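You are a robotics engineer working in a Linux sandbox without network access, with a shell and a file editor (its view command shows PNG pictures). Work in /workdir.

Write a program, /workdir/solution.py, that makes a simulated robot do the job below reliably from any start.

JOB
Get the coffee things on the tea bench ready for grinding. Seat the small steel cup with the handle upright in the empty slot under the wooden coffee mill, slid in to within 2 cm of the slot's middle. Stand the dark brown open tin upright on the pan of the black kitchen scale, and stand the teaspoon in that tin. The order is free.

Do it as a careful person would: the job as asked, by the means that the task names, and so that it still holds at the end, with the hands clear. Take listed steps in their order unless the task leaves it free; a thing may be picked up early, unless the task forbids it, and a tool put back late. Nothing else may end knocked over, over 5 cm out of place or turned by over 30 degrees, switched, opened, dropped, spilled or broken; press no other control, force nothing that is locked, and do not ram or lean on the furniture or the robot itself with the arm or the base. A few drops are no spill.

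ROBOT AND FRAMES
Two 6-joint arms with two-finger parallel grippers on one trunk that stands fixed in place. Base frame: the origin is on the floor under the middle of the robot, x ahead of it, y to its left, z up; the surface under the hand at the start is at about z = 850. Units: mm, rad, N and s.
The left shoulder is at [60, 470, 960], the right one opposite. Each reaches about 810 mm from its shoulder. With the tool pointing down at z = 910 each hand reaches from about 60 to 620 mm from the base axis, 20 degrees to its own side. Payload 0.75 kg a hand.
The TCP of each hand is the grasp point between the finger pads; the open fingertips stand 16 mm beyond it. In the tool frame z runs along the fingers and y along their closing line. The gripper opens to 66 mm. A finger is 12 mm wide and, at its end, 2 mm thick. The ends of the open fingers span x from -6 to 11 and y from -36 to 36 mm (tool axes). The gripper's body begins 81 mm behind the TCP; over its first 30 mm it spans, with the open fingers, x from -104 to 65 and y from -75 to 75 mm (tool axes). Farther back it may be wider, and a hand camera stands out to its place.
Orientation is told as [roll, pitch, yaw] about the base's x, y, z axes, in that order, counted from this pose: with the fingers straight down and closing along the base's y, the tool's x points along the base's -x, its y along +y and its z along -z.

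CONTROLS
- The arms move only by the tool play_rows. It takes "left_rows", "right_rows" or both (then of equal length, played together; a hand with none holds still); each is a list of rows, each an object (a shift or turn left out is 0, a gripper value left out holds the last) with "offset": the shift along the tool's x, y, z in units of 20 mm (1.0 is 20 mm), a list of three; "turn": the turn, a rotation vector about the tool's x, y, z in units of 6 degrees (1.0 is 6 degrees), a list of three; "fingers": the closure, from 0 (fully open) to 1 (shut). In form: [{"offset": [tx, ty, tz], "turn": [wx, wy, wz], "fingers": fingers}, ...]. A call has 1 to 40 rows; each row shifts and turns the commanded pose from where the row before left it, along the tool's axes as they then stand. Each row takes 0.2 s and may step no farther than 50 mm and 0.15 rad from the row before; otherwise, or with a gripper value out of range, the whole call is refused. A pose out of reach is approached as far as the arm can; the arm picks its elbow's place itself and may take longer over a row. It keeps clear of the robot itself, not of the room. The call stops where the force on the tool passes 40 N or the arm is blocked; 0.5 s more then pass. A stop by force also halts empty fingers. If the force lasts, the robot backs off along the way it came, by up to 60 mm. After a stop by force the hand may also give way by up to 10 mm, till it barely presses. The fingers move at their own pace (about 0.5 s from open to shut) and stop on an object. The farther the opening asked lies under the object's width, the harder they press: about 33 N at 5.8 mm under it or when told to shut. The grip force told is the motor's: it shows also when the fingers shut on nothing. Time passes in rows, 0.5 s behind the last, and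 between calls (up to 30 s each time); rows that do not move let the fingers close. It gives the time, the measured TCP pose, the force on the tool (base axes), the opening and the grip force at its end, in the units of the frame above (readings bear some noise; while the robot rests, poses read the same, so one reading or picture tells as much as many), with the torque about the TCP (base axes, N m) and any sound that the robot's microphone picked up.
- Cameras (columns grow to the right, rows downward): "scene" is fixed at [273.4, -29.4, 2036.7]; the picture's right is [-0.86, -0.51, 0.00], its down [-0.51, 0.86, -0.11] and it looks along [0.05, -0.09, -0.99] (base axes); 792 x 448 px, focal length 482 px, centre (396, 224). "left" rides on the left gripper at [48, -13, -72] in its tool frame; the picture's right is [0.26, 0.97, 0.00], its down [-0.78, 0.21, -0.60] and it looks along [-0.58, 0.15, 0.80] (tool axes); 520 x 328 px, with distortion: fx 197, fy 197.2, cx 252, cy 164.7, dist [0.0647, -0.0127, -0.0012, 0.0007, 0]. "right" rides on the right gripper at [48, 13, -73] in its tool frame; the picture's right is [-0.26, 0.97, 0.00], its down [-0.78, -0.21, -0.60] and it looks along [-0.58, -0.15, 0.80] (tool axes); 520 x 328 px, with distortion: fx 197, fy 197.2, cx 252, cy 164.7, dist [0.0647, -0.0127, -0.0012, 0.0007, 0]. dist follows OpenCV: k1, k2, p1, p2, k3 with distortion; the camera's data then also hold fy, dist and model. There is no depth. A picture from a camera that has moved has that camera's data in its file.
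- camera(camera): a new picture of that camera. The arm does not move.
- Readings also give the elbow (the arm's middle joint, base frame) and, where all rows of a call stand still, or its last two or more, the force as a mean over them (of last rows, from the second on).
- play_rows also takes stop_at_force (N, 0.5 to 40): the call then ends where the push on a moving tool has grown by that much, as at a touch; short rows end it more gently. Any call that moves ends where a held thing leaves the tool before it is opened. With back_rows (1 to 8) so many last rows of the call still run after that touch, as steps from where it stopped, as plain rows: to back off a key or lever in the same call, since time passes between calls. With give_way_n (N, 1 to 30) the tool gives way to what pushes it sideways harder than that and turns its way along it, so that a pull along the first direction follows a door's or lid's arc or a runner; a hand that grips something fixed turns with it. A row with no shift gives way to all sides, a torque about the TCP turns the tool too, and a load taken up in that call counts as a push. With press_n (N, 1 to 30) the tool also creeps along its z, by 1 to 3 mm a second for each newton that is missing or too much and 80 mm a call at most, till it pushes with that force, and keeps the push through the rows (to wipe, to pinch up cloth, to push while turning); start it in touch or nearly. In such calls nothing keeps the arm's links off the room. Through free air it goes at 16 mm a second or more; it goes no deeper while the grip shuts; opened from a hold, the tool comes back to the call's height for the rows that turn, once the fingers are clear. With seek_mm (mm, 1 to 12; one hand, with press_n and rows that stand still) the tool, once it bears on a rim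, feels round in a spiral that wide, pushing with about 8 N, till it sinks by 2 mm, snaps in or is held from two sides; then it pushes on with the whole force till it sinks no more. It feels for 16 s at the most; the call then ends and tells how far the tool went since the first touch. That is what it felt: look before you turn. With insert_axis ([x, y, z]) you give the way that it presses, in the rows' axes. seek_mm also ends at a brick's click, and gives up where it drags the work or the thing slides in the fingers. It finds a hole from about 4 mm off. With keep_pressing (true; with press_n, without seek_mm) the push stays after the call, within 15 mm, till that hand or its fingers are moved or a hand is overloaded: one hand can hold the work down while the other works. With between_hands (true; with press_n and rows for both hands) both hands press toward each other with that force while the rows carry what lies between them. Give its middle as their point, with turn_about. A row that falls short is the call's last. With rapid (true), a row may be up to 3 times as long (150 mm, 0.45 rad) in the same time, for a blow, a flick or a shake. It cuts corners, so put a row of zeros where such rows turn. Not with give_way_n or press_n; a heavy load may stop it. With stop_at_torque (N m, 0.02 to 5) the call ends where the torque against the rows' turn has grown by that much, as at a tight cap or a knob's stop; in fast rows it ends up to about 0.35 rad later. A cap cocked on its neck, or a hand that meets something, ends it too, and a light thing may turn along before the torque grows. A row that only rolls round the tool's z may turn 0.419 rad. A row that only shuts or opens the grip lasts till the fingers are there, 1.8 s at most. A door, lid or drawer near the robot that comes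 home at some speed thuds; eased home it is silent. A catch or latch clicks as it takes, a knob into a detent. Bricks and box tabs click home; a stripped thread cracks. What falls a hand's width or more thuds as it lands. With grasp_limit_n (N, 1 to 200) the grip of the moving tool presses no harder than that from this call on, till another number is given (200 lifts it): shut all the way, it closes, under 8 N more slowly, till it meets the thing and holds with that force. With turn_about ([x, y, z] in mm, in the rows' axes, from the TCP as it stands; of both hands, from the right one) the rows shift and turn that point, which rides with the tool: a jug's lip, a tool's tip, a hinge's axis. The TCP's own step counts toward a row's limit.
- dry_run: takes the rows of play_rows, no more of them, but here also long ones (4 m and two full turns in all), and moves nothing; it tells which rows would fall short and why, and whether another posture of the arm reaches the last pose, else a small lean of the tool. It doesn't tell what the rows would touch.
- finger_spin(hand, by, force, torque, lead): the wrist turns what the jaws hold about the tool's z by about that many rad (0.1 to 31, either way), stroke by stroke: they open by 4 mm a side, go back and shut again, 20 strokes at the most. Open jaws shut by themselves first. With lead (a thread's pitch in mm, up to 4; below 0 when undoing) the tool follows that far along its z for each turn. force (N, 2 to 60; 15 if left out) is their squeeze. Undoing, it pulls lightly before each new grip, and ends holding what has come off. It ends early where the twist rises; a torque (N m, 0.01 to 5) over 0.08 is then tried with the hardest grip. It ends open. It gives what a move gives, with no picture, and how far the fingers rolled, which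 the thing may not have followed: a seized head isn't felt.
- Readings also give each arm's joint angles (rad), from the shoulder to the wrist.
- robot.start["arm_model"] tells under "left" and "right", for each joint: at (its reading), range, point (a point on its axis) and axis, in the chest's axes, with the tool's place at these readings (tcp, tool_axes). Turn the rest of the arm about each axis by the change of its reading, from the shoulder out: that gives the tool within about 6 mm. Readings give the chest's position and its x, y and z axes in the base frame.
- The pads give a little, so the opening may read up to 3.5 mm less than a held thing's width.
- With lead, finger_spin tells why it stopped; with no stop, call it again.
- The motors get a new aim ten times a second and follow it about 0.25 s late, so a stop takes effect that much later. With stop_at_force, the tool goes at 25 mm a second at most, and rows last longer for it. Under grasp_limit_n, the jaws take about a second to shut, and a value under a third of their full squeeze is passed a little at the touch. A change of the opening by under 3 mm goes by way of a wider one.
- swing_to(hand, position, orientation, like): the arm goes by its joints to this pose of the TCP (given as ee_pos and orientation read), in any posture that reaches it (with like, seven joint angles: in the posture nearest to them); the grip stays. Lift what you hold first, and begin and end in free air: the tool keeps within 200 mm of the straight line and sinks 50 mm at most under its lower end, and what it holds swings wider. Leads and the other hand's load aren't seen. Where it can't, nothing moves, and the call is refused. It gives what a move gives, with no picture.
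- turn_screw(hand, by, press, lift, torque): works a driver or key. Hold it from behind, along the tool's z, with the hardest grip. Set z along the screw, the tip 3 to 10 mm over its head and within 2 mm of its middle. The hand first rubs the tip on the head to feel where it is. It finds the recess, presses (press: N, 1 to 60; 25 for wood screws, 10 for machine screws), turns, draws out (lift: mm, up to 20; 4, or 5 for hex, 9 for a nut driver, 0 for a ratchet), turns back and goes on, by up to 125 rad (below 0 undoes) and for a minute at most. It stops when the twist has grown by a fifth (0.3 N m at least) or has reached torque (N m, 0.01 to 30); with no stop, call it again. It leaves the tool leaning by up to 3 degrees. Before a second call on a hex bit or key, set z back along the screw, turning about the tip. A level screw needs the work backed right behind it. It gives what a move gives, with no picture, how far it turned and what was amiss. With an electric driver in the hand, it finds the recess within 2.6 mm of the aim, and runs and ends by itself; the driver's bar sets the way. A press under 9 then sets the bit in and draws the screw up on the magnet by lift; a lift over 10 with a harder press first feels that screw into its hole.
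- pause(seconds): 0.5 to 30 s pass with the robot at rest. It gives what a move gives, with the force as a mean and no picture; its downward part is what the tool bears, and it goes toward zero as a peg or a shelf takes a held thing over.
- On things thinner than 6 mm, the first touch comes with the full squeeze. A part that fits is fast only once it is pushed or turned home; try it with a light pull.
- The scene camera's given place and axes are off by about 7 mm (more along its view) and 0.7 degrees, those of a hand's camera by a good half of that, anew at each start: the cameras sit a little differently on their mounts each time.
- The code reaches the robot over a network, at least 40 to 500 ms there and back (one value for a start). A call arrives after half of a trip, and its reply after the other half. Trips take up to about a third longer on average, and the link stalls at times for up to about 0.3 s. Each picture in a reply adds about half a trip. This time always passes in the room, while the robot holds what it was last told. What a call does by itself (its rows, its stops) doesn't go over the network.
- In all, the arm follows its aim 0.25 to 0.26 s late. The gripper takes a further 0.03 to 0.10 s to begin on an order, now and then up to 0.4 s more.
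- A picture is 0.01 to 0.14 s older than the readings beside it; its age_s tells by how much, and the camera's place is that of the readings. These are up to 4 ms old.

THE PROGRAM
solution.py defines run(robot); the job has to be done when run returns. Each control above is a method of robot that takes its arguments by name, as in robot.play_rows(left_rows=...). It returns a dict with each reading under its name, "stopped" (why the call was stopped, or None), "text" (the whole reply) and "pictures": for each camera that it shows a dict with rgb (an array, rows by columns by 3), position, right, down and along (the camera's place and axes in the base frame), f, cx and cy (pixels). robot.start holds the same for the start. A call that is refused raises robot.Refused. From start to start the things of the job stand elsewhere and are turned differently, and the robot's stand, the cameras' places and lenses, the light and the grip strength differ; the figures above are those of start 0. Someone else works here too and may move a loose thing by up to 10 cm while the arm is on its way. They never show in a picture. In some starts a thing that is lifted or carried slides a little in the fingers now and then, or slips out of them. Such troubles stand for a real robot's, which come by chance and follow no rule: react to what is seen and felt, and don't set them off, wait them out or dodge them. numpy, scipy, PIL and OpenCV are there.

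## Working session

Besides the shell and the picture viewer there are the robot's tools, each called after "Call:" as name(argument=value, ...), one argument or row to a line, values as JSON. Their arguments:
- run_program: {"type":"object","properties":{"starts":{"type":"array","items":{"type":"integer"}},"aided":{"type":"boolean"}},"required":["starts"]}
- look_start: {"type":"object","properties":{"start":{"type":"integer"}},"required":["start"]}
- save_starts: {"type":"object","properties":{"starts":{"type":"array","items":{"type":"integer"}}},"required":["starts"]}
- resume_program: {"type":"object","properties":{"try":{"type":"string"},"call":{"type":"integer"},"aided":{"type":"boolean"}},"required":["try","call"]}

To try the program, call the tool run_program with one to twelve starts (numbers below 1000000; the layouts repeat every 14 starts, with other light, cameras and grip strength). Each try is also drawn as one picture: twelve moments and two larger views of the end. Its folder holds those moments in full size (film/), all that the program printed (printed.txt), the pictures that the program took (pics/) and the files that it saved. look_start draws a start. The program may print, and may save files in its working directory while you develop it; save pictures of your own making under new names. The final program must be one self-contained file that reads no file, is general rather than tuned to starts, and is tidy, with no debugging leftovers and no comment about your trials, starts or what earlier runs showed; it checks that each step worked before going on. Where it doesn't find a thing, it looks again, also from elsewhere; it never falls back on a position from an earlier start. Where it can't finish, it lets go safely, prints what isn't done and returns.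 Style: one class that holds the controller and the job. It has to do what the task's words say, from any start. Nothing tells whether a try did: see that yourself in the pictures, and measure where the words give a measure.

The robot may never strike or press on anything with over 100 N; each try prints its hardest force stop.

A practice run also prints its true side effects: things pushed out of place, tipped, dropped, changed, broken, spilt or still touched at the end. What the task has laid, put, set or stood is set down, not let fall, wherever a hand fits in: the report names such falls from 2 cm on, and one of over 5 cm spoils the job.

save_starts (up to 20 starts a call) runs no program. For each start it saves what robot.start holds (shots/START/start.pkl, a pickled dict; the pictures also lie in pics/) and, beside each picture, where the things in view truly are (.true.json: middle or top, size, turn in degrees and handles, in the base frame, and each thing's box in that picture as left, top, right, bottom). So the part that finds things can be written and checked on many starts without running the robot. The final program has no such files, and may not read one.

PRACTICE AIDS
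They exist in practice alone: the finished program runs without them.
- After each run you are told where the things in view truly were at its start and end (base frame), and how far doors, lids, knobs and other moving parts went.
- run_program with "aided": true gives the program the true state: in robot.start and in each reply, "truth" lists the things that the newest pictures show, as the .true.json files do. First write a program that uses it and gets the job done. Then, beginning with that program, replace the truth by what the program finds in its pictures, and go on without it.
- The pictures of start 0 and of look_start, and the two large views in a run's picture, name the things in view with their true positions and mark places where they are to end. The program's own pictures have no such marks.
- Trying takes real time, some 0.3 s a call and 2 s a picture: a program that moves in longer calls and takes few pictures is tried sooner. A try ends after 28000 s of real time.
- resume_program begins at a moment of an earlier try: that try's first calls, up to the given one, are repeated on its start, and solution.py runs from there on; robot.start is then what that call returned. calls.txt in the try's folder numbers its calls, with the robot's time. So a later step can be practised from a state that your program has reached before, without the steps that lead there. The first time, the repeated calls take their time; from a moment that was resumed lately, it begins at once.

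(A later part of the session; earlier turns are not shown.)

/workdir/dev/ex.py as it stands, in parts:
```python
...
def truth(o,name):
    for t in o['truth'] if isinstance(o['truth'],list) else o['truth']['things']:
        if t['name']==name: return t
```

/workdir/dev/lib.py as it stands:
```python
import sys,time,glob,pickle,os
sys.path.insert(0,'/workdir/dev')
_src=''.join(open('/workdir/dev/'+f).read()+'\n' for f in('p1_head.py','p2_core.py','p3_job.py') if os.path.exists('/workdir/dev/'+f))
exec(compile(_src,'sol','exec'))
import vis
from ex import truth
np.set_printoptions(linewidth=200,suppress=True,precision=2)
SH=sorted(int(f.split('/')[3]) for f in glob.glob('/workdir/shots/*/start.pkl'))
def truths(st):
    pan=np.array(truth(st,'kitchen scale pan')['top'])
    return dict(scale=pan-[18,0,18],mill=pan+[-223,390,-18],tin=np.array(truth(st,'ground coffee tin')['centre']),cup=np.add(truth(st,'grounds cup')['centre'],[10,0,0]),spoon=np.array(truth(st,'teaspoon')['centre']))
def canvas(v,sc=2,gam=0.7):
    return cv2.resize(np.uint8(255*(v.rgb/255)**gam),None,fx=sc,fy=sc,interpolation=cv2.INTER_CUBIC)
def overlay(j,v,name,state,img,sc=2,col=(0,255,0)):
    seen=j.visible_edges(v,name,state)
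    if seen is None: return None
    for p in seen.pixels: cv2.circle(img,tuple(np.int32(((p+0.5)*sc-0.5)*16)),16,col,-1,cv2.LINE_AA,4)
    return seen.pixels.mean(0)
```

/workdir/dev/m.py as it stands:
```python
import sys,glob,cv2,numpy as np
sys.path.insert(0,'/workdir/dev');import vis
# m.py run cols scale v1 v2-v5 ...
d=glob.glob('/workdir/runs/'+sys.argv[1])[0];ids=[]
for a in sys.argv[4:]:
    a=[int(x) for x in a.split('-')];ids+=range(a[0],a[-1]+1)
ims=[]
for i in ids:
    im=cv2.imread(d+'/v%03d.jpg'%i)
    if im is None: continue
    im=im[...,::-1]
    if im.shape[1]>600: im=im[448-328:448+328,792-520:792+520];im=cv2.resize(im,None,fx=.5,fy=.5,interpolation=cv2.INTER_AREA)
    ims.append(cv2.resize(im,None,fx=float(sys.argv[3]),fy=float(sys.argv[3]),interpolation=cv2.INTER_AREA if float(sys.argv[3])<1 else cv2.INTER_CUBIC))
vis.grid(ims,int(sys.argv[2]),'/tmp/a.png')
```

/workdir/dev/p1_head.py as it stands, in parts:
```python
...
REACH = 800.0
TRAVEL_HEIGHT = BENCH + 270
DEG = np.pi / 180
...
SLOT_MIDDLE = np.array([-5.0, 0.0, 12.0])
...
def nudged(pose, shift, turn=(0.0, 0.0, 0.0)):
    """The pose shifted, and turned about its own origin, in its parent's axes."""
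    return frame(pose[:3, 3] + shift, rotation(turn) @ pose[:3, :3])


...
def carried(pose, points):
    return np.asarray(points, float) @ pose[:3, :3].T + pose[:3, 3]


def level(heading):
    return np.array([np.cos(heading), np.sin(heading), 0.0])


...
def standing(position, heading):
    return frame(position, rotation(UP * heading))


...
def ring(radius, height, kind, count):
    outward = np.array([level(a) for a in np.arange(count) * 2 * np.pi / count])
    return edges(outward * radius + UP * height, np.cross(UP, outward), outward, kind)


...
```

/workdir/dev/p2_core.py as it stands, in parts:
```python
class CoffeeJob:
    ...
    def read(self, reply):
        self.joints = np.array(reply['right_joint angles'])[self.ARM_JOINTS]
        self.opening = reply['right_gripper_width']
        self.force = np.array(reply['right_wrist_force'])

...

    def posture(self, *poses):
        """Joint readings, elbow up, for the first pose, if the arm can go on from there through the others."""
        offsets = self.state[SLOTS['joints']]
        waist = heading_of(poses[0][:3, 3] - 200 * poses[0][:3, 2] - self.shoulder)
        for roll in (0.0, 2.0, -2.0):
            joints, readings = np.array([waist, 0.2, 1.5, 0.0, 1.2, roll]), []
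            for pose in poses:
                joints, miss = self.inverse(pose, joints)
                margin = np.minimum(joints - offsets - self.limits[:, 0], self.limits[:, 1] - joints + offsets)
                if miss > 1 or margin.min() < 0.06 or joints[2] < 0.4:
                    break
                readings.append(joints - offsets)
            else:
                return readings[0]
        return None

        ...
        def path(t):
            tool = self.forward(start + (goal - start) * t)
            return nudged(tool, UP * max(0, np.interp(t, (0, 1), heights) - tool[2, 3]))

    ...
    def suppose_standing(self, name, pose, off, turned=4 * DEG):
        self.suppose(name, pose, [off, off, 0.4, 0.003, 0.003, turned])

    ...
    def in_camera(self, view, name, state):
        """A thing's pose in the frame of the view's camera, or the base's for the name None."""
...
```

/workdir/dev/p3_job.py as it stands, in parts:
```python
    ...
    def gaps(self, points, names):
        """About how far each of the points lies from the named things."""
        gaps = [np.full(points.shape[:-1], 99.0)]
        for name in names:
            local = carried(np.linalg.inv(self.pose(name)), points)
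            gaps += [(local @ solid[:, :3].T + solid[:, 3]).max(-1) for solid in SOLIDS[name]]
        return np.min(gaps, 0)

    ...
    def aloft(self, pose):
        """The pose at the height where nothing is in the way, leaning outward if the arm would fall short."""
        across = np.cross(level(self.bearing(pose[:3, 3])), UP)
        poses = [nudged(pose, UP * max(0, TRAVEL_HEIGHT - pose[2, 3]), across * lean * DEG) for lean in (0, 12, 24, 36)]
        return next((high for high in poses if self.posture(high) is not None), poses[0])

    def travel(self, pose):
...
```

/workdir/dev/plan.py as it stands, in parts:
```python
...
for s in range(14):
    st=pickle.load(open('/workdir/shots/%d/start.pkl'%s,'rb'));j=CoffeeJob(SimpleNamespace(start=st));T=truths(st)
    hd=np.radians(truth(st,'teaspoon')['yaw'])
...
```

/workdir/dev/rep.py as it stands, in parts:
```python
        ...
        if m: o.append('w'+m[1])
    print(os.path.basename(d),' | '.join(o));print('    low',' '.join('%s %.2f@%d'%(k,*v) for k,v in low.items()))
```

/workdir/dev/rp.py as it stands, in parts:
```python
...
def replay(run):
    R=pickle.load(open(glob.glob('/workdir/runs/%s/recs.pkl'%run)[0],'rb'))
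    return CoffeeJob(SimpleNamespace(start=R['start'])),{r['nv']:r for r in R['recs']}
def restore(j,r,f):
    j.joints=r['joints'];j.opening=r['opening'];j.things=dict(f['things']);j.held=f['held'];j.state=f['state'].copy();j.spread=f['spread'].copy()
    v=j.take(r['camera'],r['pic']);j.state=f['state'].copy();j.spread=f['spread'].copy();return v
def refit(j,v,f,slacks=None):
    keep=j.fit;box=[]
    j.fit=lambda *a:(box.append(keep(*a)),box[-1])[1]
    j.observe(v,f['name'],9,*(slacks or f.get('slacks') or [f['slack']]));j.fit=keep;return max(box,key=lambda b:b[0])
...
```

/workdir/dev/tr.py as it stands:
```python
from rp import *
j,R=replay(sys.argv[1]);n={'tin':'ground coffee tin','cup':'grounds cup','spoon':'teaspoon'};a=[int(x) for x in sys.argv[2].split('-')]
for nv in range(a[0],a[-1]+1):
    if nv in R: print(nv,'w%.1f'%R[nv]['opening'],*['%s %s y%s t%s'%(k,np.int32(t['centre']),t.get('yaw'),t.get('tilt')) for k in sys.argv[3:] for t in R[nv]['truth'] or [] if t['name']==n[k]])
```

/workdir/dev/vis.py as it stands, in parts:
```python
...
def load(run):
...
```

```bash
cd /workdir/dev; export OMP_NUM_THREADS=1 OPENBLAS_NUM_THREADS=1; sed -i "s/j=CoffeeJob(SimpleNamespace(start=st));T=truths(st)/j=CoffeeJob(SimpleNamespace(start=st));import json;st['truth']=json.load(open('\/workdir\/shots\/%d\/pics\/000_scene.true.json'%s));T=truths(st)/" plan.py; python3 plan.py
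```

```text
0 tinv2>slot gap 38 miss 0 lean 0 | slot>sp0 gap 30 miss 0 lean 0 | tinv2>slot gap 38 miss 0 lean 0 | slot>tinv2 gap 38 miss 0 lean 0
1 tinv2>slot gap 42 miss 0 lean 12 | cup>slot gap 99 miss 0 lean 12 | slot>sp0 gap 40 miss 0 lean 0 | tinv2>slot gap 42 miss 0 lean 12 | slot>tinv2 gap 42 miss 0 lean 0
2 tinv2>slot gap 38 miss 0 lean 0 | cup>slot gap 62 miss 0 lean 12 | tinv2>slot gap 41 miss 0 lean 12 | slot>tinv2 gap 41 miss 0 lean 0
3 tinv2>slot gap 38 miss 0 lean 0 | slot>sp0 gap 35 miss 0 lean 0 | tinv2>slot gap 38 miss 0 lean 0 | slot>tinv2 gap 38 miss 0 lean 0
4 tinv2>slot gap 38 miss 0 lean 0 | cup>slot gap 99 miss 0 lean 12 | slot>sp0 gap 33 miss 0 lean 0 | tinv2>slot gap 41 miss 0 lean 12 | slot>tinv2 gap 41 miss 0 lean 0
5 tinv2>slot gap 42 miss 0 lean 12 | cup>slot gap 99 miss 0 lean 12 | tinv2>slot gap 42 miss 0 lean 12 | slot>tinv2 gap 42 miss 0 lean 0
6 tinv2>slot gap 42 miss 0 lean 12 | cup>slot gap 49 miss 0 lean 12 | tinv2>slot gap 42 miss 0 lean 12 | slot>tinv2 gap 42 miss 0 lean 0
7 tinv2>slot gap 42 miss 0 lean 12 | cup>slot gap 99 miss 0 lean 12 | tinv2>slot gap 42 miss 0 lean 12 | slot>tinv2 gap 42 miss 0 lean 0
8 tinv2>slot gap 42 miss 0 lean 12 | cup>slot gap 45 miss 0 lean 12 | tinv2>slot gap 42 miss 0 lean 12 | slot>tinv2 gap 42 miss 0 lean 0
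9 tinv2>slot gap 42 miss 0 lean 12 | cup>slot gap 99 miss 0 lean 12 | slot>sp0 gap 43 miss 0 lean 0 | tinv2>slot gap 42 miss 0 lean 12 | slot>tinv2 gap 42 miss 0 lean 0
10 tinv2>slot gap 38 miss 0 lean 0 | cup>slot gap 99 miss 0 lean 12 | slot>sp0 gap 38 miss 0 lean 0 | sp0>sp1 gap 99 miss 0 lean 12 | tinv2>slot gap 41 miss 0 lean 12 | slot>tinv2 gap 41 miss 0 lean 0
11 tinv2>slot gap 42 miss 0 lean 12 | cup>slot gap 45 miss 0 lean 12 | tinv2>slot gap 42 miss 0 lean 12 | slot>tinv2 gap 42 miss 0 lean 0
12 tinv2>slot gap 38 miss 0 lean 0 | tinv2>slot gap 39 miss 0 lean 0 | slot>tinv2 gap 39 miss 0 lean 0
13 tinv2>slot gap 42 miss 0 lean 12 | cup>slot gap 99 miss 0 lean 12 | slot>sp0 gap 29 miss 0 lean 0 | tinv2>slot gap 42 miss 0 lean 12 | slot>tinv2 gap 42 miss 0 lean 0
```

```bash
cd /workdir/dev; python3 - <<'E'
p=open('/workdir/dev/p3_job.py').read()
p=p.replace("""        return next((high for high in poses if self.posture(high) is not None), poses[0])
""","""        return next((high for high in poses if self.posture(high, bend=0.65) is not None), poses[-1])
""")
open('/workdir/dev/p3_job.py','w').write(p)
p=open('/workdir/dev/p2_core.py').read()
p=p.replace("def posture(self, *poses):","def posture(self, *poses, bend=0.4):").replace("joints[2] < 0.4","joints[2] < bend")
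open('/workdir/dev/p2_core.py','w').write(p)
p=open('/workdir/dev/rep.py').read()
p=p.replace("    print(os.path.basename(d)","""    F=[(np.linalg.norm([float(x) for x in m[1].split()]),l.split()[0]) for l in L if (m:=re.search(r' F \\[(.*?)\\]',l))];o.append('Fmax %.0f@%s'%max(F))
    q4=[abs(float(m[1])) for l in L if (m:=re.search(r'q45 \\[(\\S+) (\\S+)\\]',l)) and abs(float(m[2]))<0.45];o.append('q4 %.1f'%max(q4+[0]))
    print(os.path.basename(d)""")
open('/workdir/dev/rep.py','w').write(p)
E
sed -i 's/TRAVEL_HEIGHT = BENCH + 270/TRAVEL_HEIGHT = BENCH + 275/' p1_head.py; export OMP_NUM_THREADS=1 OPENBLAS_NUM_THREADS=1; python3 plan.py | grep -o -E 'NONE|gap [0-3][0-9]? |miss [1-9][0-9]*|lean [2-9][0-9]' | sort | uniq -c
```

```text
      1 gap 31 
      2 gap 34 
      1 gap 37 
```

Call:
run_program(
  starts=[2,3,5,6,8,10],
  aided=true,
)

```text
start 2: the program ran to its end; ended at 264 s after 192 calls; force stops 0; side effects: none; picture: runs/013_start2/film.png
truly, at the start (base frame, mm): grounds cup middle [440.0, -207.0, 878.0], turned -90.0 degrees; ground coffee tin middle [435.0, -358.0, 892.0], turned 15.0 degrees; kitchen scale pan top [633.0, -320.0, 868.0], turned -90.0 degrees; teaspoon middle [336.0, -384.0, 852.0], turned 81.0 degrees; kitchen scale tare button middle [529.0, -375.0, 869.0], slid to -0.0 (shut 0.0, open 2.0); guest cup middle [575.0, 470.0, 882.0], turned -90.0 degrees; tea cup middle [560.0, 310.0, 889.0], turned -90.0 degrees; guest cup middle [575.0, 610.0, 882.0], turned -90.0 degrees; kitchen scale middle [615.0, -320.0, 859.0], turned -90.0 degrees; serving tray middle [635.0, 540.0, 859.0], turned -90.0 degrees; wooden saucer middle [685.0, 470.0, 863.0], turned -90.0 degrees; tea cup middle [660.0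, 310.0, 889.0], turned -90.0 degrees; wooden saucer middle [685.0, 610.0, 863.0], turned -90.0 degrees; matcha bowl middle [580.0, 170.0, 885.0], turned -90.0 degrees
truly, at the end (base frame, mm): grounds cup middle [397.0, 73.0, 890.0], turned -89.0 degrees; ground coffee tin middle [628.0, -324.0, 910.0], turned 17.0 degrees; teaspoon middle [650.0, -319.0, 931.0], turned -165.0 degrees; guest cup middle [575.0, 470.0, 882.0], turned -90.0 degrees; tea cup middle [560.0, 310.0, 889.0], turned -90.0 degrees; guest cup middle [575.0, 610.0, 882.0], turned -90.0 degrees; serving tray middle [635.0, 540.0, 859.0], turned -90.0 degrees; kitchen scale tare button middle [529.0, -375.0, 869.0], slid to -0.0 (shut 0.0, open 2.0); wooden saucer middle [685.0, 470.0, 863.0], turned -90.0 degrees; tea cup middle [660.0, 310.0, 889.0], turned -90.0 degrees; wooden saucer middle [685.0, 610.0, 863.0], turned -90.0 degrees; matcha bowl middle [580.0, 170.0, 885.0], turned -90.0 degrees
truly, parts that move: kitchen scale tare button slides from 0 (shut) to 2 (open) mm: -0 at the start, -0 to -0 on the way, -0 at the end; coffee mill crank turns from 0 (shut) to 360 (open) degrees: -0 at the start, -0 to -0 on the way, 0 at the end; kettle switch turns from 0 (shut) to 14 (open) degrees: 0 at the start, 0 to 0 on the way, 0 at the end; kettle lid turns from 0 (shut) to 82 (open) degrees: -0 at the start, -0 to -0 on the way, -0 at the end; tea chest top drawer slides from 0 (shut) to 416 (open) mm: 0 at the start, 0 to 0 on the way, 0 at the end
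The coffee things are ready.

start 3: the program ran to its end; ended at 285 s after 202 calls; force stops 0; side effects: none; picture: runs/013_start3/film.png
truly, at the start (base frame, mm): grounds cup middle [342.0, -59.0, 878.0], turned -90.0 degrees; ground coffee tin middle [374.0, -281.0, 892.0], turned -177.0 degrees; kitchen scale pan top [633.0, -320.0, 868.0], turned -90.0 degrees; teaspoon middle [368.0, -399.0, 852.0], turned -15.0 degrees; guest cup middle [575.0, 470.0, 882.0], turned -90.0 degrees; kitchen scale tare button middle [529.0, -375.0, 869.0], slid to -0.0 (shut 0.0, open 2.0); tea cup middle [560.0, 310.0, 889.0], turned -90.0 degrees; guest cup middle [575.0, 610.0, 882.0], turned -90.0 degrees; coffee mill crank middle [410.0, 8.0, 1036.0], turned to -0.0 degrees (shut 0.0, open 360.0)
truly, at the end (base frame, mm): ground coffee tin middle [635.0, -323.0, 910.0], turned 164.0 degrees; teaspoon middle [645.0, -320.0, 923.0], turned -166.0 degrees; kitchen scale tare button middle [529.0, -375.0, 869.0], slid to -0.0 (shut 0.0, open 2.0); guest cup middle [575.0, 470.0, 882.0], turned -90.0 degrees; tea cup middle [560.0, 310.0, 889.0], turned -90.0 degrees; guest cup middle [575.0, 610.0, 882.0], turned -90.0 degrees
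truly, parts that move: kitchen scale tare button slides from 0 (shut) to 2 (open) mm: -0 at the start, -0 to -0 on the way, -0 at the end; coffee mill crank turns from 0 (shut) to 360 (open) degrees: -0 at the start, -0 to -0 on the way, 0 at the end; green tea button slides from 0 (shut) to 3 (open) mm: -0 at the start, -0 to -0 on the way, -0 at the end; kettle switch turns from 0 (shut) to 14 (open) degrees: 0 at the start, 0 to 0 on the way, 0 at the end; kettle lid turns from 0 (shut) to 82 (open) degrees: -0 at the start, -0 to -0 on the way, -0 at the end; tea chest top drawer slides from 0 (shut) to 416 (open) mm: 0 at the start, 0 to 0 on the way, 0 at the end
With the tin, the tin is not where it was.
The coffee things are ready.

start 5: the program ran to its end; ended at 330 s after 216 calls; force stops 0; side effects: none; picture: runs/013_start5/film.png
truly, at the start (base frame, mm): grounds cup middle [357.0, -87.0, 878.0], turned -90.0 degrees; ground coffee tin middle [469.0, -382.0, 892.0], turned 85.0 degrees; kitchen scale pan top [683.0, -320.0, 868.0], turned -90.0 degrees; teaspoon middle [354.0, -211.0, 852.0], turned 5.0 degrees; coffee mill crank middle [460.0, 8.0, 1036.0], turned to -0.0 degrees (shut 0.0, open 360.0); guest cup middle [625.0, 470.0, 882.0], turned -90.0 degrees; kitchen scale tare button middle [579.0, -375.0, 869.0], slid to -0.0 (shut 0.0, open 2.0); tea cup middle [610.0, 310.0, 889.0], turned -90.0 degrees
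truly, at the end (base frame, mm): grounds cup middle [450.0, 73.0, 890.0], turned -90.0 degrees; ground coffee tin middle [693.0, -323.0, 910.0], turned 85.0 degrees; kitchen scale pan top [683.0, -320.0, 868.0], turned -90.0 degrees; teaspoon middle [718.0, -315.0, 934.0], turned -159.0 degrees; green tea button middle [-50.0, -638.0, 1075.0], slid to -0.0 (shut 0.0, open 3.0); kitchen scale tare button middle [579.0, -375.0, 869.0], slid to -0.0 (shut 0.0, open 2.0); guest cup middle [625.0, 470.0, 882.0], turned -90.0 degrees; tea cup middle [610.0, 310.0, 889.0], turned -90.0 degrees
truly, parts that move: coffee mill crank turns from 0 (shut) to 360 (open) degrees: -0 at the start, -0 to -0 on the way, -0 at the end; kitchen scale tare button slides from 0 (shut) to 2 (open) mm: -0 at the start, -0 to -0 on the way, -0 at the end; green tea button slides from 0 (shut) to 3 (open) mm: -0 at the start, -0 to -0 on the way, -0 at the end; kettle switch turns from 0 (shut) to 14 (open) degrees: 0 at the start, 0 to 0 on the way, 0 at the end; kettle lid turns from 0 (shut) to 82 (open) degrees: -0 at the start, -0 to -0 on the way, -0 at the end; tea chest top drawer slides from 0 (shut) to 416 (open) mm: 0 at the start, 0 to 0 on the way, 0 at the end; tea chest second drawer slides from 0 (shut) to 416 (open) mm: 0 at the start, 0 to 0 on the way, 0 at the end
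With the cup, the cup is not where it was.
The coffee things are ready.

start 6: the program ran to its end; ended at 243 s after 180 calls; force stops 0; side effects: none; picture: runs/013_start6/film.png
truly, at the start (base frame, mm): grounds cup middle [496.0, -142.0, 878.0], turned -90.0 degrees; ground coffee tin middle [486.0, -281.0, 892.0], turned 126.0 degrees; kitchen scale pan top [683.0, -320.0, 868.0], turned -90.0 degrees; teaspoon middle [349.0, -298.0, 852.0], turned 132.0 degrees; kitchen scale tare button middle [579.0, -375.0, 869.0], slid to -0.0 (shut 0.0, open 2.0); guest cup middle [625.0, 470.0, 882.0], turned -90.0 degrees; tea cup middle [610.0, 310.0, 889.0], turned -90.0 degrees; kitchen scale middle [665.0, -320.0, 859.0], turned -90.0 degrees; guest cup middle [625.0, 610.0, 882.0], turned -90.0 degrees
truly, at the end (base frame, mm): ground coffee tin middle [682.0, -323.0, 910.0], turned 115.0 degrees; teaspoon middle [700.0, -319.0, 929.0], turned -167.0 degrees; kitchen scale tare button middle [579.0, -375.0, 869.0], slid to -0.0 (shut 0.0, open 2.0); guest cup middle [625.0, 470.0, 882.0], turned -90.0 degrees; tea cup middle [610.0, 310.0, 889.0], turned -90.0 degrees; guest cup middle [625.0, 610.0, 882.0], turned -90.0 degrees
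truly, parts that move: kitchen scale tare button slides from 0 (shut) to 2 (open) mm: -0 at the start, -0 to -0 on the way, -0 at the end; coffee mill crank turns from 0 (shut) to 360 (open) degrees: -0 at the start, -0 to -0 on the way, 0 at the end; kettle switch turns from 0 (shut) to 14 (open) degrees: 0 at the start, 0 to 0 on the way, 0 at the end; kettle lid turns from 0 (shut) to 82 (open) degrees: -0 at the start, -0 to -0 on the way, -0 at the end; tea chest second drawer slides from 0 (shut) to 416 (open) mm: 0 at the start, 0 to 0 on the way, 0 at the end; tea chest top drawer slides from 0 (shut) to 416 (open) mm: 0 at the start, 0 to 0 on the way, 0 at the end
The coffee things are ready.

start 8: the program ran to its end; ended at 247 s after 175 calls; force stops 0; side effects: none; picture: runs/013_start8/film.png
truly, at the start (base frame, mm): grounds cup middle [506.0, -81.0, 878.0], turned -90.0 degrees; ground coffee tin middle [450.0, -232.0, 892.0], turned 105.0 degrees; kitchen scale pan top [683.0, -320.0, 868.0], turned -90.0 degrees; teaspoon middle [417.0, -354.0, 852.0], turned 72.0 degrees; guest cup middle [625.0, 470.0, 882.0], turned -90.0 degrees; kitchen scale tare button middle [579.0, -375.0, 869.0], slid to -0.0 (shut 0.0, open 2.0); tea cup middle [610.0, 310.0, 889.0], turned -90.0 degrees; guest cup middle [625.0, 610.0, 882.0], turned -90.0 degrees; coffee mill crank middle [460.0, 8.0, 1036.0], turned to -0.0 degrees (shut 0.0, open 360.0); serving tray middle [685.0, 540.0, 859.0], turned -90.0 degrees; kitchen scale middle [665.0, -320.0, 859.0], turned -90.0 degrees; tea cup middle [710.0, 310.0, 889.0], turned -90.0 degrees; wooden saucer middle [735.0, 470.0, 863.0], turned -90.0 degrees; wooden saucer middle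 [735.0, 610.0, 863.0], turned -90.0 degrees; matcha bowl middle [630.0, 170.0, 885.0], turned -90.0 degrees
truly, at the end (base frame, mm): ground coffee tin middle [688.0, -321.0, 910.0], turned 87.0 degrees; teaspoon middle [709.0, -318.0, 930.0], turned -165.0 degrees; guest cup middle [625.0, 470.0, 882.0], turned -90.0 degrees; tea cup middle [610.0, 310.0, 889.0], turned -90.0 degrees; guest cup middle [625.0, 610.0, 882.0], turned -90.0 degrees; green tea button middle [-50.0, -638.0, 1075.0], slid to -0.0 (shut 0.0, open 3.0); serving tray middle [685.0, 540.0, 859.0], turned -90.0 degrees; kitchen scale tare button middle [579.0, -375.0, 869.0], slid to -0.0 (shut 0.0, open 2.0); tea cup middle [710.0, 310.0, 889.0], turned -90.0 degrees; wooden saucer middle [735.0, 470.0, 863.0], turned -90.0 degrees; wooden saucer middle [735.0, 610.0, 863.0], turned -90.0 degrees; matcha bowl middle [630.0, 170.0, 885.0], turned -90.0 degrees
truly, parts that move: kitchen scale tare button slides from 0 (shut) to 2 (open) mm: -0 at the start, -0 to -0 on the way, -0 at the end; coffee mill crank turns from 0 (shut) to 360 (open) degrees: -0 at the start, -0 to -0 on the way, 0 at the end; green tea button slides from 0 (shut) to 3 (open) mm: -0 at the start, -0 to -0 on the way, -0 at the end; kettle switch turns from 0 (shut) to 14 (open) degrees: 0 at the start, 0 to 0 on the way, 0 at the end; kettle lid turns from 0 (shut) to 82 (open) degrees: -0 at the start, -0 to -0 on the way, -0 at the end
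The coffee things are ready.

start 10: the program ran to its end; ended at 415 s after 305 calls; force stops 0; side effects: none; picture: runs/013_start10/film.png
truly, at the start (base frame, mm): grounds cup middle [319.0, -65.0, 878.0], turned -90.0 degrees; ground coffee tin middle [431.0, -283.0, 892.0], turned 74.0 degrees; kitchen scale pan top [633.0, -320.0, 868.0], turned -90.0 degrees; teaspoon middle [397.0, -197.0, 852.0], turned -173.0 degrees; guest cup middle [575.0, 470.0, 882.0], turned -90.0 degrees; kitchen scale tare button middle [529.0, -375.0, 869.0], slid to -0.0 (shut 0.0, open 2.0); tea cup middle [560.0, 310.0, 889.0], turned -90.0 degrees; guest cup middle [575.0, 610.0, 882.0], turned -90.0 degrees; serving tray middle [635.0, 540.0, 859.0], turned -90.0 degrees; kitchen scale middle [615.0, -320.0, 859.0], turned -90.0 degrees; wooden saucer middle [685.0, 470.0, 863.0], turned -90.0 degrees; tea cup middle [660.0, 310.0, 889.0], turned -90.0 degrees; wooden saucer middle [685.0, 610.0, 863.0], turned -90.0 degrees; matcha bowl middle [580.0, 170.0, 885.0], turned -90.0 degrees; coffee mill crank middle [410.0, 8.0, 1036.0], turned to -0.0 degrees (shut 0.0, open 360.0)
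truly, at the end (base frame, mm): grounds cup middle [401.0, 73.0, 890.0], turned -91.0 degrees; ground coffee tin middle [637.0, -322.0, 910.0], turned 51.0 degrees; teaspoon middle [655.0, -318.0, 929.0], turned -165.0 degrees; guest cup middle [575.0, 470.0, 882.0], turned -90.0 degrees; tea cup middle [560.0, 310.0, 889.0], turned -90.0 degrees; guest cup middle [575.0, 610.0, 882.0], turned -90.0 degrees; serving tray middle [635.0, 540.0, 859.0], turned -90.0 degrees; kitchen scale tare button middle [529.0, -375.0, 869.0], slid to -0.0 (shut 0.0, open 2.0); wooden saucer middle [685.0, 470.0, 863.0], turned -90.0 degrees; tea cup middle [660.0, 310.0, 889.0], turned -90.0 degrees; wooden saucer middle [685.0, 610.0, 863.0], turned -90.0 degrees; matcha bowl middle [580.0, 170.0, 885.0], turned -90.0 degrees
truly, parts that move: kitchen scale tare button slides from 0 (shut) to 2 (open) mm: -0 at the start, -0 to -0 on the way, -0 at the end; coffee mill crank turns from 0 (shut) to 360 (open) degrees: -0 at the start, -0.1 to -0 on the way, -0.1 at the end; kettle switch turns from 0 (shut) to 14 (open) degrees: 0 at the start, 0 to 0 on the way, 0 at the end; tea chest top drawer slides from 0 (shut) to 416 (open) mm: 0 at the start, 0 to 0 on the way, 0 at the end; kettle lid turns from 0 (shut) to 82 (open) degrees: -0 at the start, -0 to -0 on the way, -0 at the end
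With the cup, the cup has turned too far in the fingers.
With the cup, the cup is not where it was.
With the spoon, a move was stopped (stopped in row 2 (right hand): the held thing left the tool; the commanded pose is now the measured one).
The coffee things are ready.
```

```bash
cd /workdir/dev; export OMP_NUM_THREADS=1 OPENBLAS_NUM_THREADS=1; python3 rep.py '013*'
```

```text
013_start10 w4.5 | v7:tinH q0.64 OK d10.3 | v8:tinH q0.60 OK d22.5 | td6.7/17>6.4/15 | w19.3 | v18:cupH q0.71 OK d21.3 | RECOVER | td-1.1/8>-1.1/3 | v23:cup q0.45 no d33.8 | RECOVER | w19.2 | td-0.8/8>-0.5/6 | td1.9/13>1.9/10 | w8.4 | v42:spoonH q0.65 OK d12.2 | v42:: the held thing left the tool; the commanded pose is now the mea | RECOVER | streak False [0.06 0.08 0.09 0.10 0.10] | td3.0/10>3.0/9 | w8.5 | v49:spoonH q0.71 OK d10.2 | td-0.4/7>-0.4/5 | streak True [0.05 0.49 0.67 0.77 0.83] | Fmax 27@27 | q4 0.1
    low tin 0.64@6 scale 0.65@7 tinH 0.60@8 mill 0.69@17 cup 0.56@37 cupH 0.70@35 spoon 0.54@46 spoonH 0.65@42
013_start2 w4.0 | td-6.0/14>-6.0/5 | w19.1 | td-2.0/7>-2.0/4 | td1.0/13>0.9/10 | w8.4 | td-2.8/10>-2.6/4 | streak True [0.06 0.39 0.55 0.66 0.73] | Fmax 27@94 | q4 0.1
    low tin 0.71@28 scale 0.74@6 tinH 0.62@8 mill 0.76@17 cup 0.71@22 cupH 0.74@20 spoon 0.70@26 spoonH 0.72@28
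013_start3 v6:tin q0.55 no d0.3 | RECOVER | w3.3 | td-1.5/14>-1.4/6 | w18.9 | td1.4/5>1.4/0 | td2.2/19>2.2/15 | w8.1 | v32:spoonH q0.72 OK d11.0 | td-12.2/8>-12.3/3 | streak True [0.06 0.89 1.15 1.23 1.27] | Fmax 24@109 | q4 0.1
    low tin 0.60@11 scale 0.85@11 tinH 0.71@12 mill 0.76@22 cup 0.66@27 cupH 0.79@22 spoon 0.70@29 spoonH 0.72@32
013_start5 w3.6 | td-5.5/5>-6.1/-2 | v13:cup q0.46 no d9.7 | RECOVER | w19.1 | td1.9/5>0.1/1 | td-6.2/15>-6.7/9 | w8.2 | td-0.9/7>-1.9/3 | streak True [0.06 0.29 0.42 0.50 0.52] | Fmax 30@24 | q4 0.1
    low tin 0.65@6 scale 0.86@5 tinH 0.63@7 mill 0.72@22 cup 0.72@27 cupH 0.82@22 spoon 0.79@28 spoonH 0.63@32
013_start6 w4.8 | td-2.3/11>-2.3/0 | w18.9 | td-0.3/8>-0.3/3 | td0.7/16>0.7/12 | w8.1 | td-4.3/8>-4.3/4 | streak True [0.05 0.50 0.73 0.82 0.87] | Fmax 32@172 | q4 0.1
    low tin 0.67@6 scale 0.65@6 tinH 0.70@7 mill 0.81@18 cup 0.75@22 cupH 0.83@17 spoon 0.64@24 spoonH 0.59@27
013_start8 w3.1 | v7:tinH q0.65 OK d8.3 | td-3.9/12>-3.9/3 | w19.0 | td4.2/6>4.2/3 | td2.0/12>2.0/11 | w8.2 | td-1.3/7>-2.4/3 | streak True [0.06 0.42 0.63 0.73 0.78] | Fmax 32@25 | q4 0.2
    low tin 0.66@6 scale 0.72@7 tinH 0.65@7 mill 0.74@17 cup 0.59@22 cupH 0.76@16 spoon 0.68@24 spoonH 0.77@28
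```

```bash
cd /workdir/dev; export OMP_NUM_THREADS=1 OPENBLAS_NUM_THREADS=1; python3 tr.py 013_start10 6-9 tin; python3 tr.py 013_start10 16-24 cup;  python3 tr.py 013_start10 41-51 spoon; grep -E -A12 '== deliver_spoon' ../runs/013_start10/dev.txt | cut -c1-150 | head -24; sed -n '/== deliver_tin/,/== see_to cup/p' ../runs/013_start10/dev.txt | cut -c1-150 | head -16; python3 m.py 013_start10 3 0.8 7-8 17-18 23 42
```

```text
6 w40.0 tin [ 431 -283  892] y74.0 t0
7 w4.5 tin [ 433 -283  931] y71.0 t6
8 w2.2 tin [ 639 -315  911] y53.0 t0
9 w66.0 tin [ 636 -322  910] y51.0 t0
16 w19.2 cup [319 -66 898] y-91.0 t0
17 w19.2 cup [264  72 896] y-91.0 t2
18 w19.2 cup [299  73 893] y-88.0 t20
19 w36.1 cup [323 -61 878] y-88.0 t0
20 w66.0 cup [323 -61 878] y-88.0 t0
21 w66.0 cup [323 -61 878] y-88.0 t0
22 w46.0 cup [323 -61 878] y-88.0 t0
23 w46.0 cup [390 -65 878] y-88.0 t0
24 w46.0 cup [390 -65 878] y-88.0 t0
41 w34.0 spoon [ 397 -197  852] y-173.0 t3
42 w9.6 spoon [ 401 -192  853] y177.0 t1
43 w66.0 spoon [ 401 -192  852] y177.0 t3
44 w66.0 spoon [ 401 -192  852] y177.0 t3
45 w34.0 spoon [ 401 -192  852] y177.0 t3
46 w34.0 spoon [ 401 -192  852] y177.0 t3
47 w34.0 spoon [ 401 -192  852] y177.0 t3
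48 w34.0 spoon [ 401 -192  852] y177.0 t3
49 w8.5 spoon [ 401 -191  879] y177.0 t3
50 w8.2 spoon [ 494 -357 1004] y-168.0 t55
51 w66.0 spoon [ 655 -318  929] y-165.0 t65
214 == deliver_spoon
216 go [443 -198 898] calls 2 err [-0.0 0.0 -0.8] [-0.3 0.5 0.2] F [8 4 -5] w 9.6 t 289 q45 [0.15 1.50]
217 PIC v42 right
217   see spoon held q 0.65 OK slack 10 moved 12.2 at [409 -198 871] hd -178 tilt 12.4 dq [0.1 -0.3 0.1 -3.3 -0.6 1.0] [0.52 0.65]
218 STOP stopped in row 2 (right hand): the held thing left the tool; the commanded pose is now the measured one [-9 -6 0]
218 go [443 -198 1125] calls 1 err [0.4 0.2 -221.1] [-13.5 19.1 -0.0] F [-9 -6 0] w 0.0 t 290 q45 [0.15 1.50]
218 == recover spoon
218 == put_back
219 == let_go
220 fingers 36 -> 36.0 grip 0.1
222 go [444 -198 973] calls 2 err [0.1 -0.0 -0.5] [-0.1 0.2 0.1] F [3 2 -6] w 36.0 t 296 q45 [0.15 1.71]
222 == inspect tin
223 fingers 66.0 -> 66.0 grip 0.0
--
251 == deliver_spoon
253 go [447 -197 899] calls 2 err [0.3 -1.7 -2.9] [-0.5 0.4 0.1] F [1 -0 -9] w 8.5 t 339 q45 [0.19 1.49]
254 PIC v49 right
254   see spoon held q 0.71 OK slack 10 moved 10.2 at [414 -198 870] hd 178 tilt 10.1 dq [0.5 -1.0 1.0 -3.7 -1.4 1.3] [0.58 0.71]
255 go [447 -199 1125] calls 1 err [-2.2 -1.2 1.5] [0.1 -0.5 -0.3] F [2 1 -7] w 8.2 t 343 q45 [0.21 1.62]
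258 go [504 -362 1049] calls 2 err [-0.6 -0.4 3.3] [0.1 -0.7 -0.4] F [-4 -2 1] w 8.2 t 348 q45 [0.05 0.75]
259 PIC v50 right
259   see tin  q 0.82 OK slack 2.5 moved 8.5 at [641 -332 868] hd -15 tilt 0.2 dq [0.2 -0.7 1.9 -3.0 -2.1 2.2] [0.82]
259   see scale  q 0.88 OK slack 2 moved 2.0 at [621 -329 851] hd -1 tilt 0.2 dq [0.2 -0.8 1.8 -3.1 -2.0 2.1] [0.88]
259   see spoon held q 0.68 OK slack 2 moved 1.4 at [501 -364 1003] hd -169 tilt 62.0 dq [0.2 -0.8 1.8 -3.1 -2.0 2.1] [0.68]
19 == deliver_tin
21 go [448 -316 965] calls 2 err [0.3 -1.4 -0.9] [-0.4 0.1 -0.2] F [3 -0 -9] w 4.5 t 32 q45 [0.12 0.63]
22 PIC v7 right
22   see tin held q 0.64 OK slack 10 moved 10.3 at [433 -280 891] hd 1 tilt 9.3 dq [0.4 0.3 0.0 -2.7 -0.2 1.5] [0.56 0.64]
22   see scale  q 0.65 OK slack 2 moved 1.7 at [621 -326 850] hd -1 tilt 0.1 dq [0.4 0.3 -0.1 -2.7 -0.3 1.5] [0.65]
22 == carry
24 go [547 -336 965] calls 2 err [1.0 -1.1 3.5] [-0.2 -0.1 0.1] F [-13 -4 -0] w 2.1 t 36 q45 [-0.02 0.76]
25 go [644 -354 965] calls 1 err [0.6 4.5 0.6] [0.3 -0.2 0.3] F [-19 -4 -0] w 2.2 t 38 q45 [-0.12 0.98]
26 PIC v8 right
26   see tin held q 0.60 OK slack 10 moved 22.5 at [658 -322 878] hd -13 tilt 13.0 dq [0.4 0.3 -0.1 -2.7 -0.3 1.5] [0.19 0.60]
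27 go [643 -354 970] calls 1 err [1.5 -2.4 -3.6] [-0.4 0.4 -0.5] F [-26 -5 -6] w 1.9 t 40 q45 [-0.06 1.41]
35 touch_down 7.7/14 7.5/16 7.0/17 6.4/18 7.5/19 7.3/21 6.7/17 6.4/15
35 == let_go
36 fingers 36 -> 36.1 grip 0.0
38 go [625 -361 1007] calls 2 err [0.3 0.8 3.3] [0.2 -0.1 0.0] F [22 5 3] w 36.1 t 51 q45 [-0.05 1.47]
38 == inspect tin
```

View /tmp/a.png

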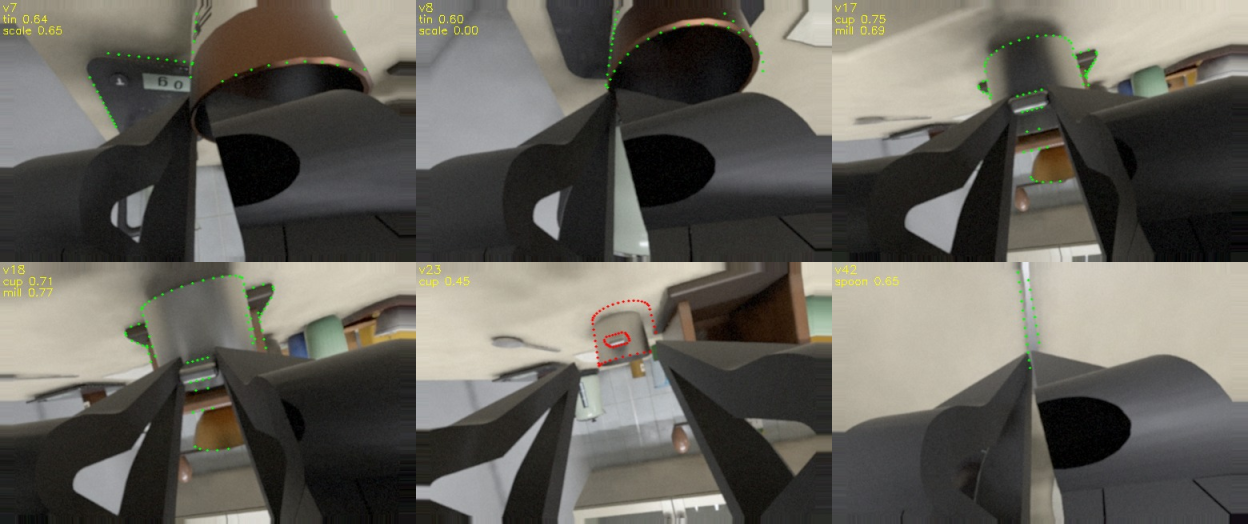

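```bash
cd /workdir/dev; export OMP_NUM_THREADS=1 OPENBLAS_NUM_THREADS=1; python3 rp.py 3 1.6 013_start3:6:0:260,200 013_start3:11:0:260,200 013_start10:6:0:260,200 013_start10:37:1:260,200 013_start8:22:1:260,200 013_start2:8:0:260,200; python3 - <<'E'
import pickle
print([k for k in pickle.load(open('/workdir/runs/013_start3/recs.pkl','rb'))['start']])
E
grep -h -o 'see tin  q 0... [A-Za-z]*' ../runs/013*/dev.txt | awk '{print $4}' | sort | tr '\n' ' '
```

```text
013_start3:6:0:260,200 tin old 0.55 new 0.56
013_start3:11:0:260,200 tin old 0.60 new 0.57
013_start10:6:0:260,200 tin old 0.64 new 0.64
013_start10:37:1:260,200 cup old 0.56 new 0.56
013_start8:22:1:260,200 cup old 0.59 new 0.59
013_start2:8:0:260,200 tin old 0.62 new 0.67
['stopped', 'text', 'time', 'left_ee_pos', 'left_orientation', 'left_wrist_force', 'left_wrist_torque', 'left_gripper_width', 'left_grip_force', 'left_joint angles', 'left_elbow', 'right_ee_pos', 'right_orientation', 'right_wrist_force', 'right_wrist_torque', 'right_gripper_width', 'right_grip_force', 'right_joint angles', 'right_elbow', 'chest position', 'chest axes', 'truth', 'pictures', 'arm_model']
0.55 0.60 0.64 0.65 0.66 0.67 0.71 0.72 0.72 0.73 0.73 0.73 0.73 0.74 0.74 0.74 0.74 0.74 0.75 0.75 0.75 0.75 0.75 0.75 0.75 0.76 0.76 0.76 0.76 0.77 0.77 0.77 0.77 0.77 0.77 0.77 0.78 0.78 0.78 0.78 0.78 0.79 0.79 0.79 0.79 0.79 0.80 0.80 0.80 0.80 0.81 0.82 0.82 0.83 0.84 0.84 0.85 0.87 0.87 
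```

View /tmp/a.png

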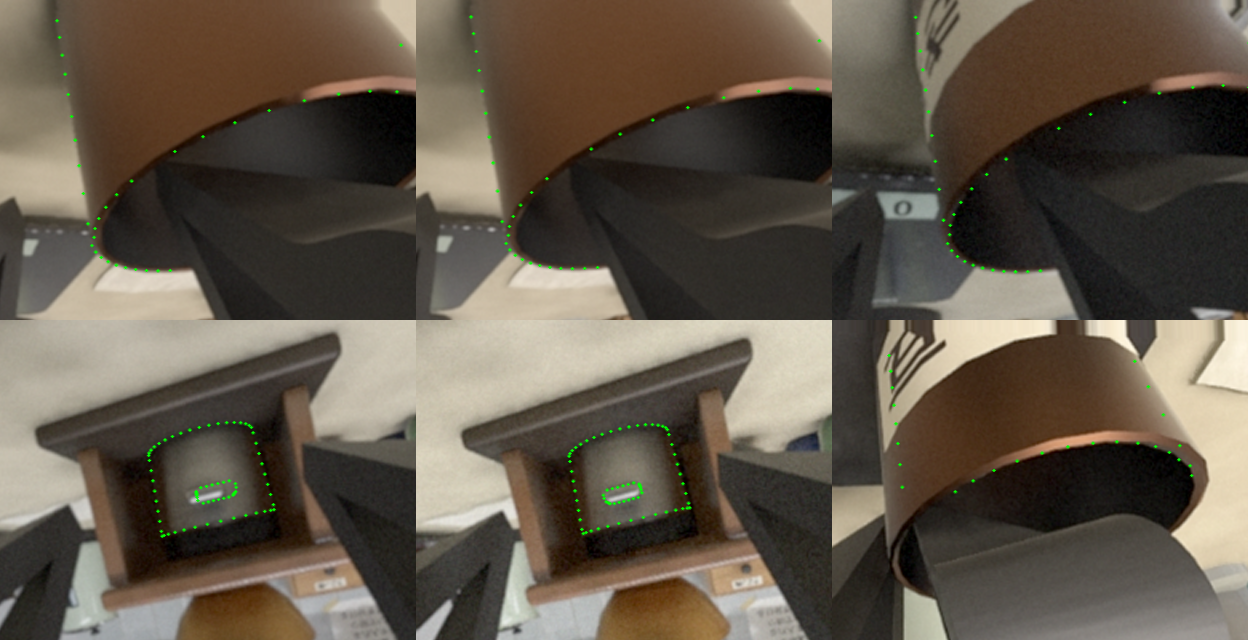

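```bash
cd /workdir/dev; export OMP_NUM_THREADS=1 OPENBLAS_NUM_THREADS=1; cat > t11.py <<'E'
# quality of false fits when the thing is elsewhere
from rp import *
from multiprocessing import Pool
cv2.setNumThreads(1)
def one(run):
    j,R=replay(run);out=[];rng=np.random.default_rng(1)
    for nv,r in R.items():
        for k,f in enumerate(r['fits']):
            if not f['ok'] or f['held']==f['name'] or f['name'] in('scale','mill'): continue
            n=f['name']
            for rep in range(2):
                v=restore(j,r,f);true=j.in_camera(v,n,f['post'])[:3,3];d=rng.uniform(25,95)
                j.things[n]=nudged(j.things[n],d*level(rng.uniform(0,7)));o=[]
                for sl in (2.5,10):
                    q,state,_=refit(j,v,f,[sl]);e=np.linalg.norm(j.in_camera(v,n,state)[:3,3]-true);o.append(q if e>8 else -q)
                out.append((n,run,nv,d,*o,f['q']))
    return out
runs=[os.path.basename(d) for a in sys.argv[1:] for d in sorted(glob.glob('/workdir/runs/'+a))]
with Pool(2) as p: res=sum(p.map(one,runs),[])
pickle.dump(res,open('/tmp/t11.pkl','wb'))
for n in('tin','cup','spoon'):
    x=np.array([r[3:] for r in res if r[0]==n]);print(n,len(x),'true',np.percentile(x[:,3],[0,5,25,50]))
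    for c in(1,2): print('   false',np.percentile(x[x[:,c]>=0,c],[50,75,90,97,100]),'recovered',(x[:,c]<0).sum())
    print('   ',[(r[1][4:],r[2],round(r[3]),round(r[4],2),round(r[5],2)) for r in res if r[0]==n and max(r[4:6])>0.53])
E
time python3 t11.py '013*' | sed 's/np.float64//g'
```

```text
tin 116 true [0.6  0.66 0.74 0.77]
   false [0.24 0.3  0.35 0.5  0.62] recovered 23
   false [0.29 0.37 0.41 0.48 0.64] recovered 47
    [('start2', 28, 85, (0.62), (0.39)), ('start3', 33, 81, (0.57), (0.56)), ('start5', 33, 44, (0.55), (-0.78)), ('start8', 28, 85, (0.48), (0.64))]
cup 84 true [0.56 0.61 0.72 0.75]
   false [0.4  0.45 0.5  0.53 0.6 ] recovered 4
   false [0.48 0.53 0.57 0.59 0.61] recovered 24
    [('start10', 29, 35, (0.53), (-0.72)), ('start10', 29, 73, (0.44), (0.53)), ('start10', 37, 85, (0.5), (0.58)), ('start2', 31, 81, (0.39), (0.59)), ('start2', 31, 36, (0.44), (0.53)), ('start5', 19, 68, (0.49), (0.61)), ('start5', 20, 57, (0.18), (0.55)), ('start5', 27, 70, (0.6), (0.6)), ('start5', 36, 66, (0.51), (0.54)), ('start6', 14, 61, (0.4), (0.55)), ('start6', 22, 28, (-0.67), (0.59)), ('start6', 22, 57, (0.52), (0.54)), ('start6', 31, 81, (0.4), (0.55)), ('start6', 31, 36, (0.57), (-0.78)), ('start8', 14, 61, (0.41), (0.58)), ('start8', 15, 69, (0.4), (0.57)), ('start8', 15, 68, (0.46), (0.55))]
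spoon 56 true [0.54 0.56 0.64 0.7 ]
   false [0.2  0.27 0.34 0.37 0.45] recovered 2
   false [0.31 0.38 0.46 0.59 0.65] recovered 17
    [('start10', 48, 53, (0.2), (0.59)), ('start2', 26, 38, (0.26), (0.57)), ('start5', 28, 61, (0.22), (0.65))]
real	0m33.656s
user	1m0.379s
sys	0m1.804s
```

```bash
cd /workdir/dev; export OMP_NUM_THREADS=1 OPENBLAS_NUM_THREADS=1; cat > t12.py <<'E'
# how often is a moved thing out of the hand's reach
from lib import *
import json
from multiprocessing import Pool
class Stop(Exception): pass
class K(CoffeeJob):
    def travel(s,p):
        if s.inside: raise Stop
    def approach(s,*a): s.inside=True;super().approach(*a)
    def go(s,*a,**k): pass
    def look(s,*a): return 0
    def set_fingers(s,w): pass
def one(s):
    st=pickle.load(open('/workdir/shots/%d/start.pkl'%s,'rb'));st['truth']=json.load(open('/workdir/shots/%d/pics/000_scene.true.json'%s));T=truths(st)
    j=K(SimpleNamespace(start=st));rng=np.random.default_rng(s);out=[]
    H=dict(scale=0,mill=0,tin=0,cup=0,spoon=np.radians(truth(st,'teaspoon')['yaw']))
    for name in('tin','cup','spoon'):
        for k in range(40):
            for n in H: j.suppose_standing(n,standing([*T[n][:2],850],H[n]),1)
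            if name!='tin': j.suppose_standing('tin',standing(T['scale']+[15,0,18],0),1)
            if name=='spoon': j.suppose_standing('cup',standing(T['mill']+SLOT_MIDDLE,0),1)
            p=T[name]+rng.uniform(45,100)*level(rng.uniform(0,2*np.pi));P=standing([*p[:2],850],H[name]+rng.uniform(-5,5)*DEG);j.suppose_standing(name,P,1)
            pts=carried(P,[[x,0,6] for x in range(-65,66,10)] if name=='spoon' else ring(40,6,0,16)[:,:3])
            if j.gaps(pts,[n for n in H if n!=name]).min()<15 or pts[:,0].min()<T['mill'][0]-181 or pts[:,1].min()<T['mill'][1]-519: continue
            j.inside=False
            try: getattr(j,'fetch_'+name)()
            except Stop: out.append((name,s,1,p[:2]-T['mill'][:2],np.degrees(H[name])))
            except RuntimeError: out.append((name,s,0,p[:2]-T['mill'][:2],np.degrees(H[name])))
    return out
with Pool(2) as p: res=sum(p.map(one,range(14)),[])
for n in('tin','cup','spoon'):
    r=[x for x in res if x[0]==n];print(n,len(r),'blocked',sum(1-x[2] for x in r),[(x[1],*map(int,x[3])) for x in r if not x[2]][:30])
E
time python3 t12.py
```

```text
tin 235 blocked 0 []
cup 328 blocked 6 [(6, 65, -128), (8, 124, -104), (8, 134, -120), (8, 138, -130), (11, 93, -124), (11, 144, -108)]
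spoon 335 blocked 0 []
real	0m2.591s
user	0m4.324s
sys	0m0.071s
```

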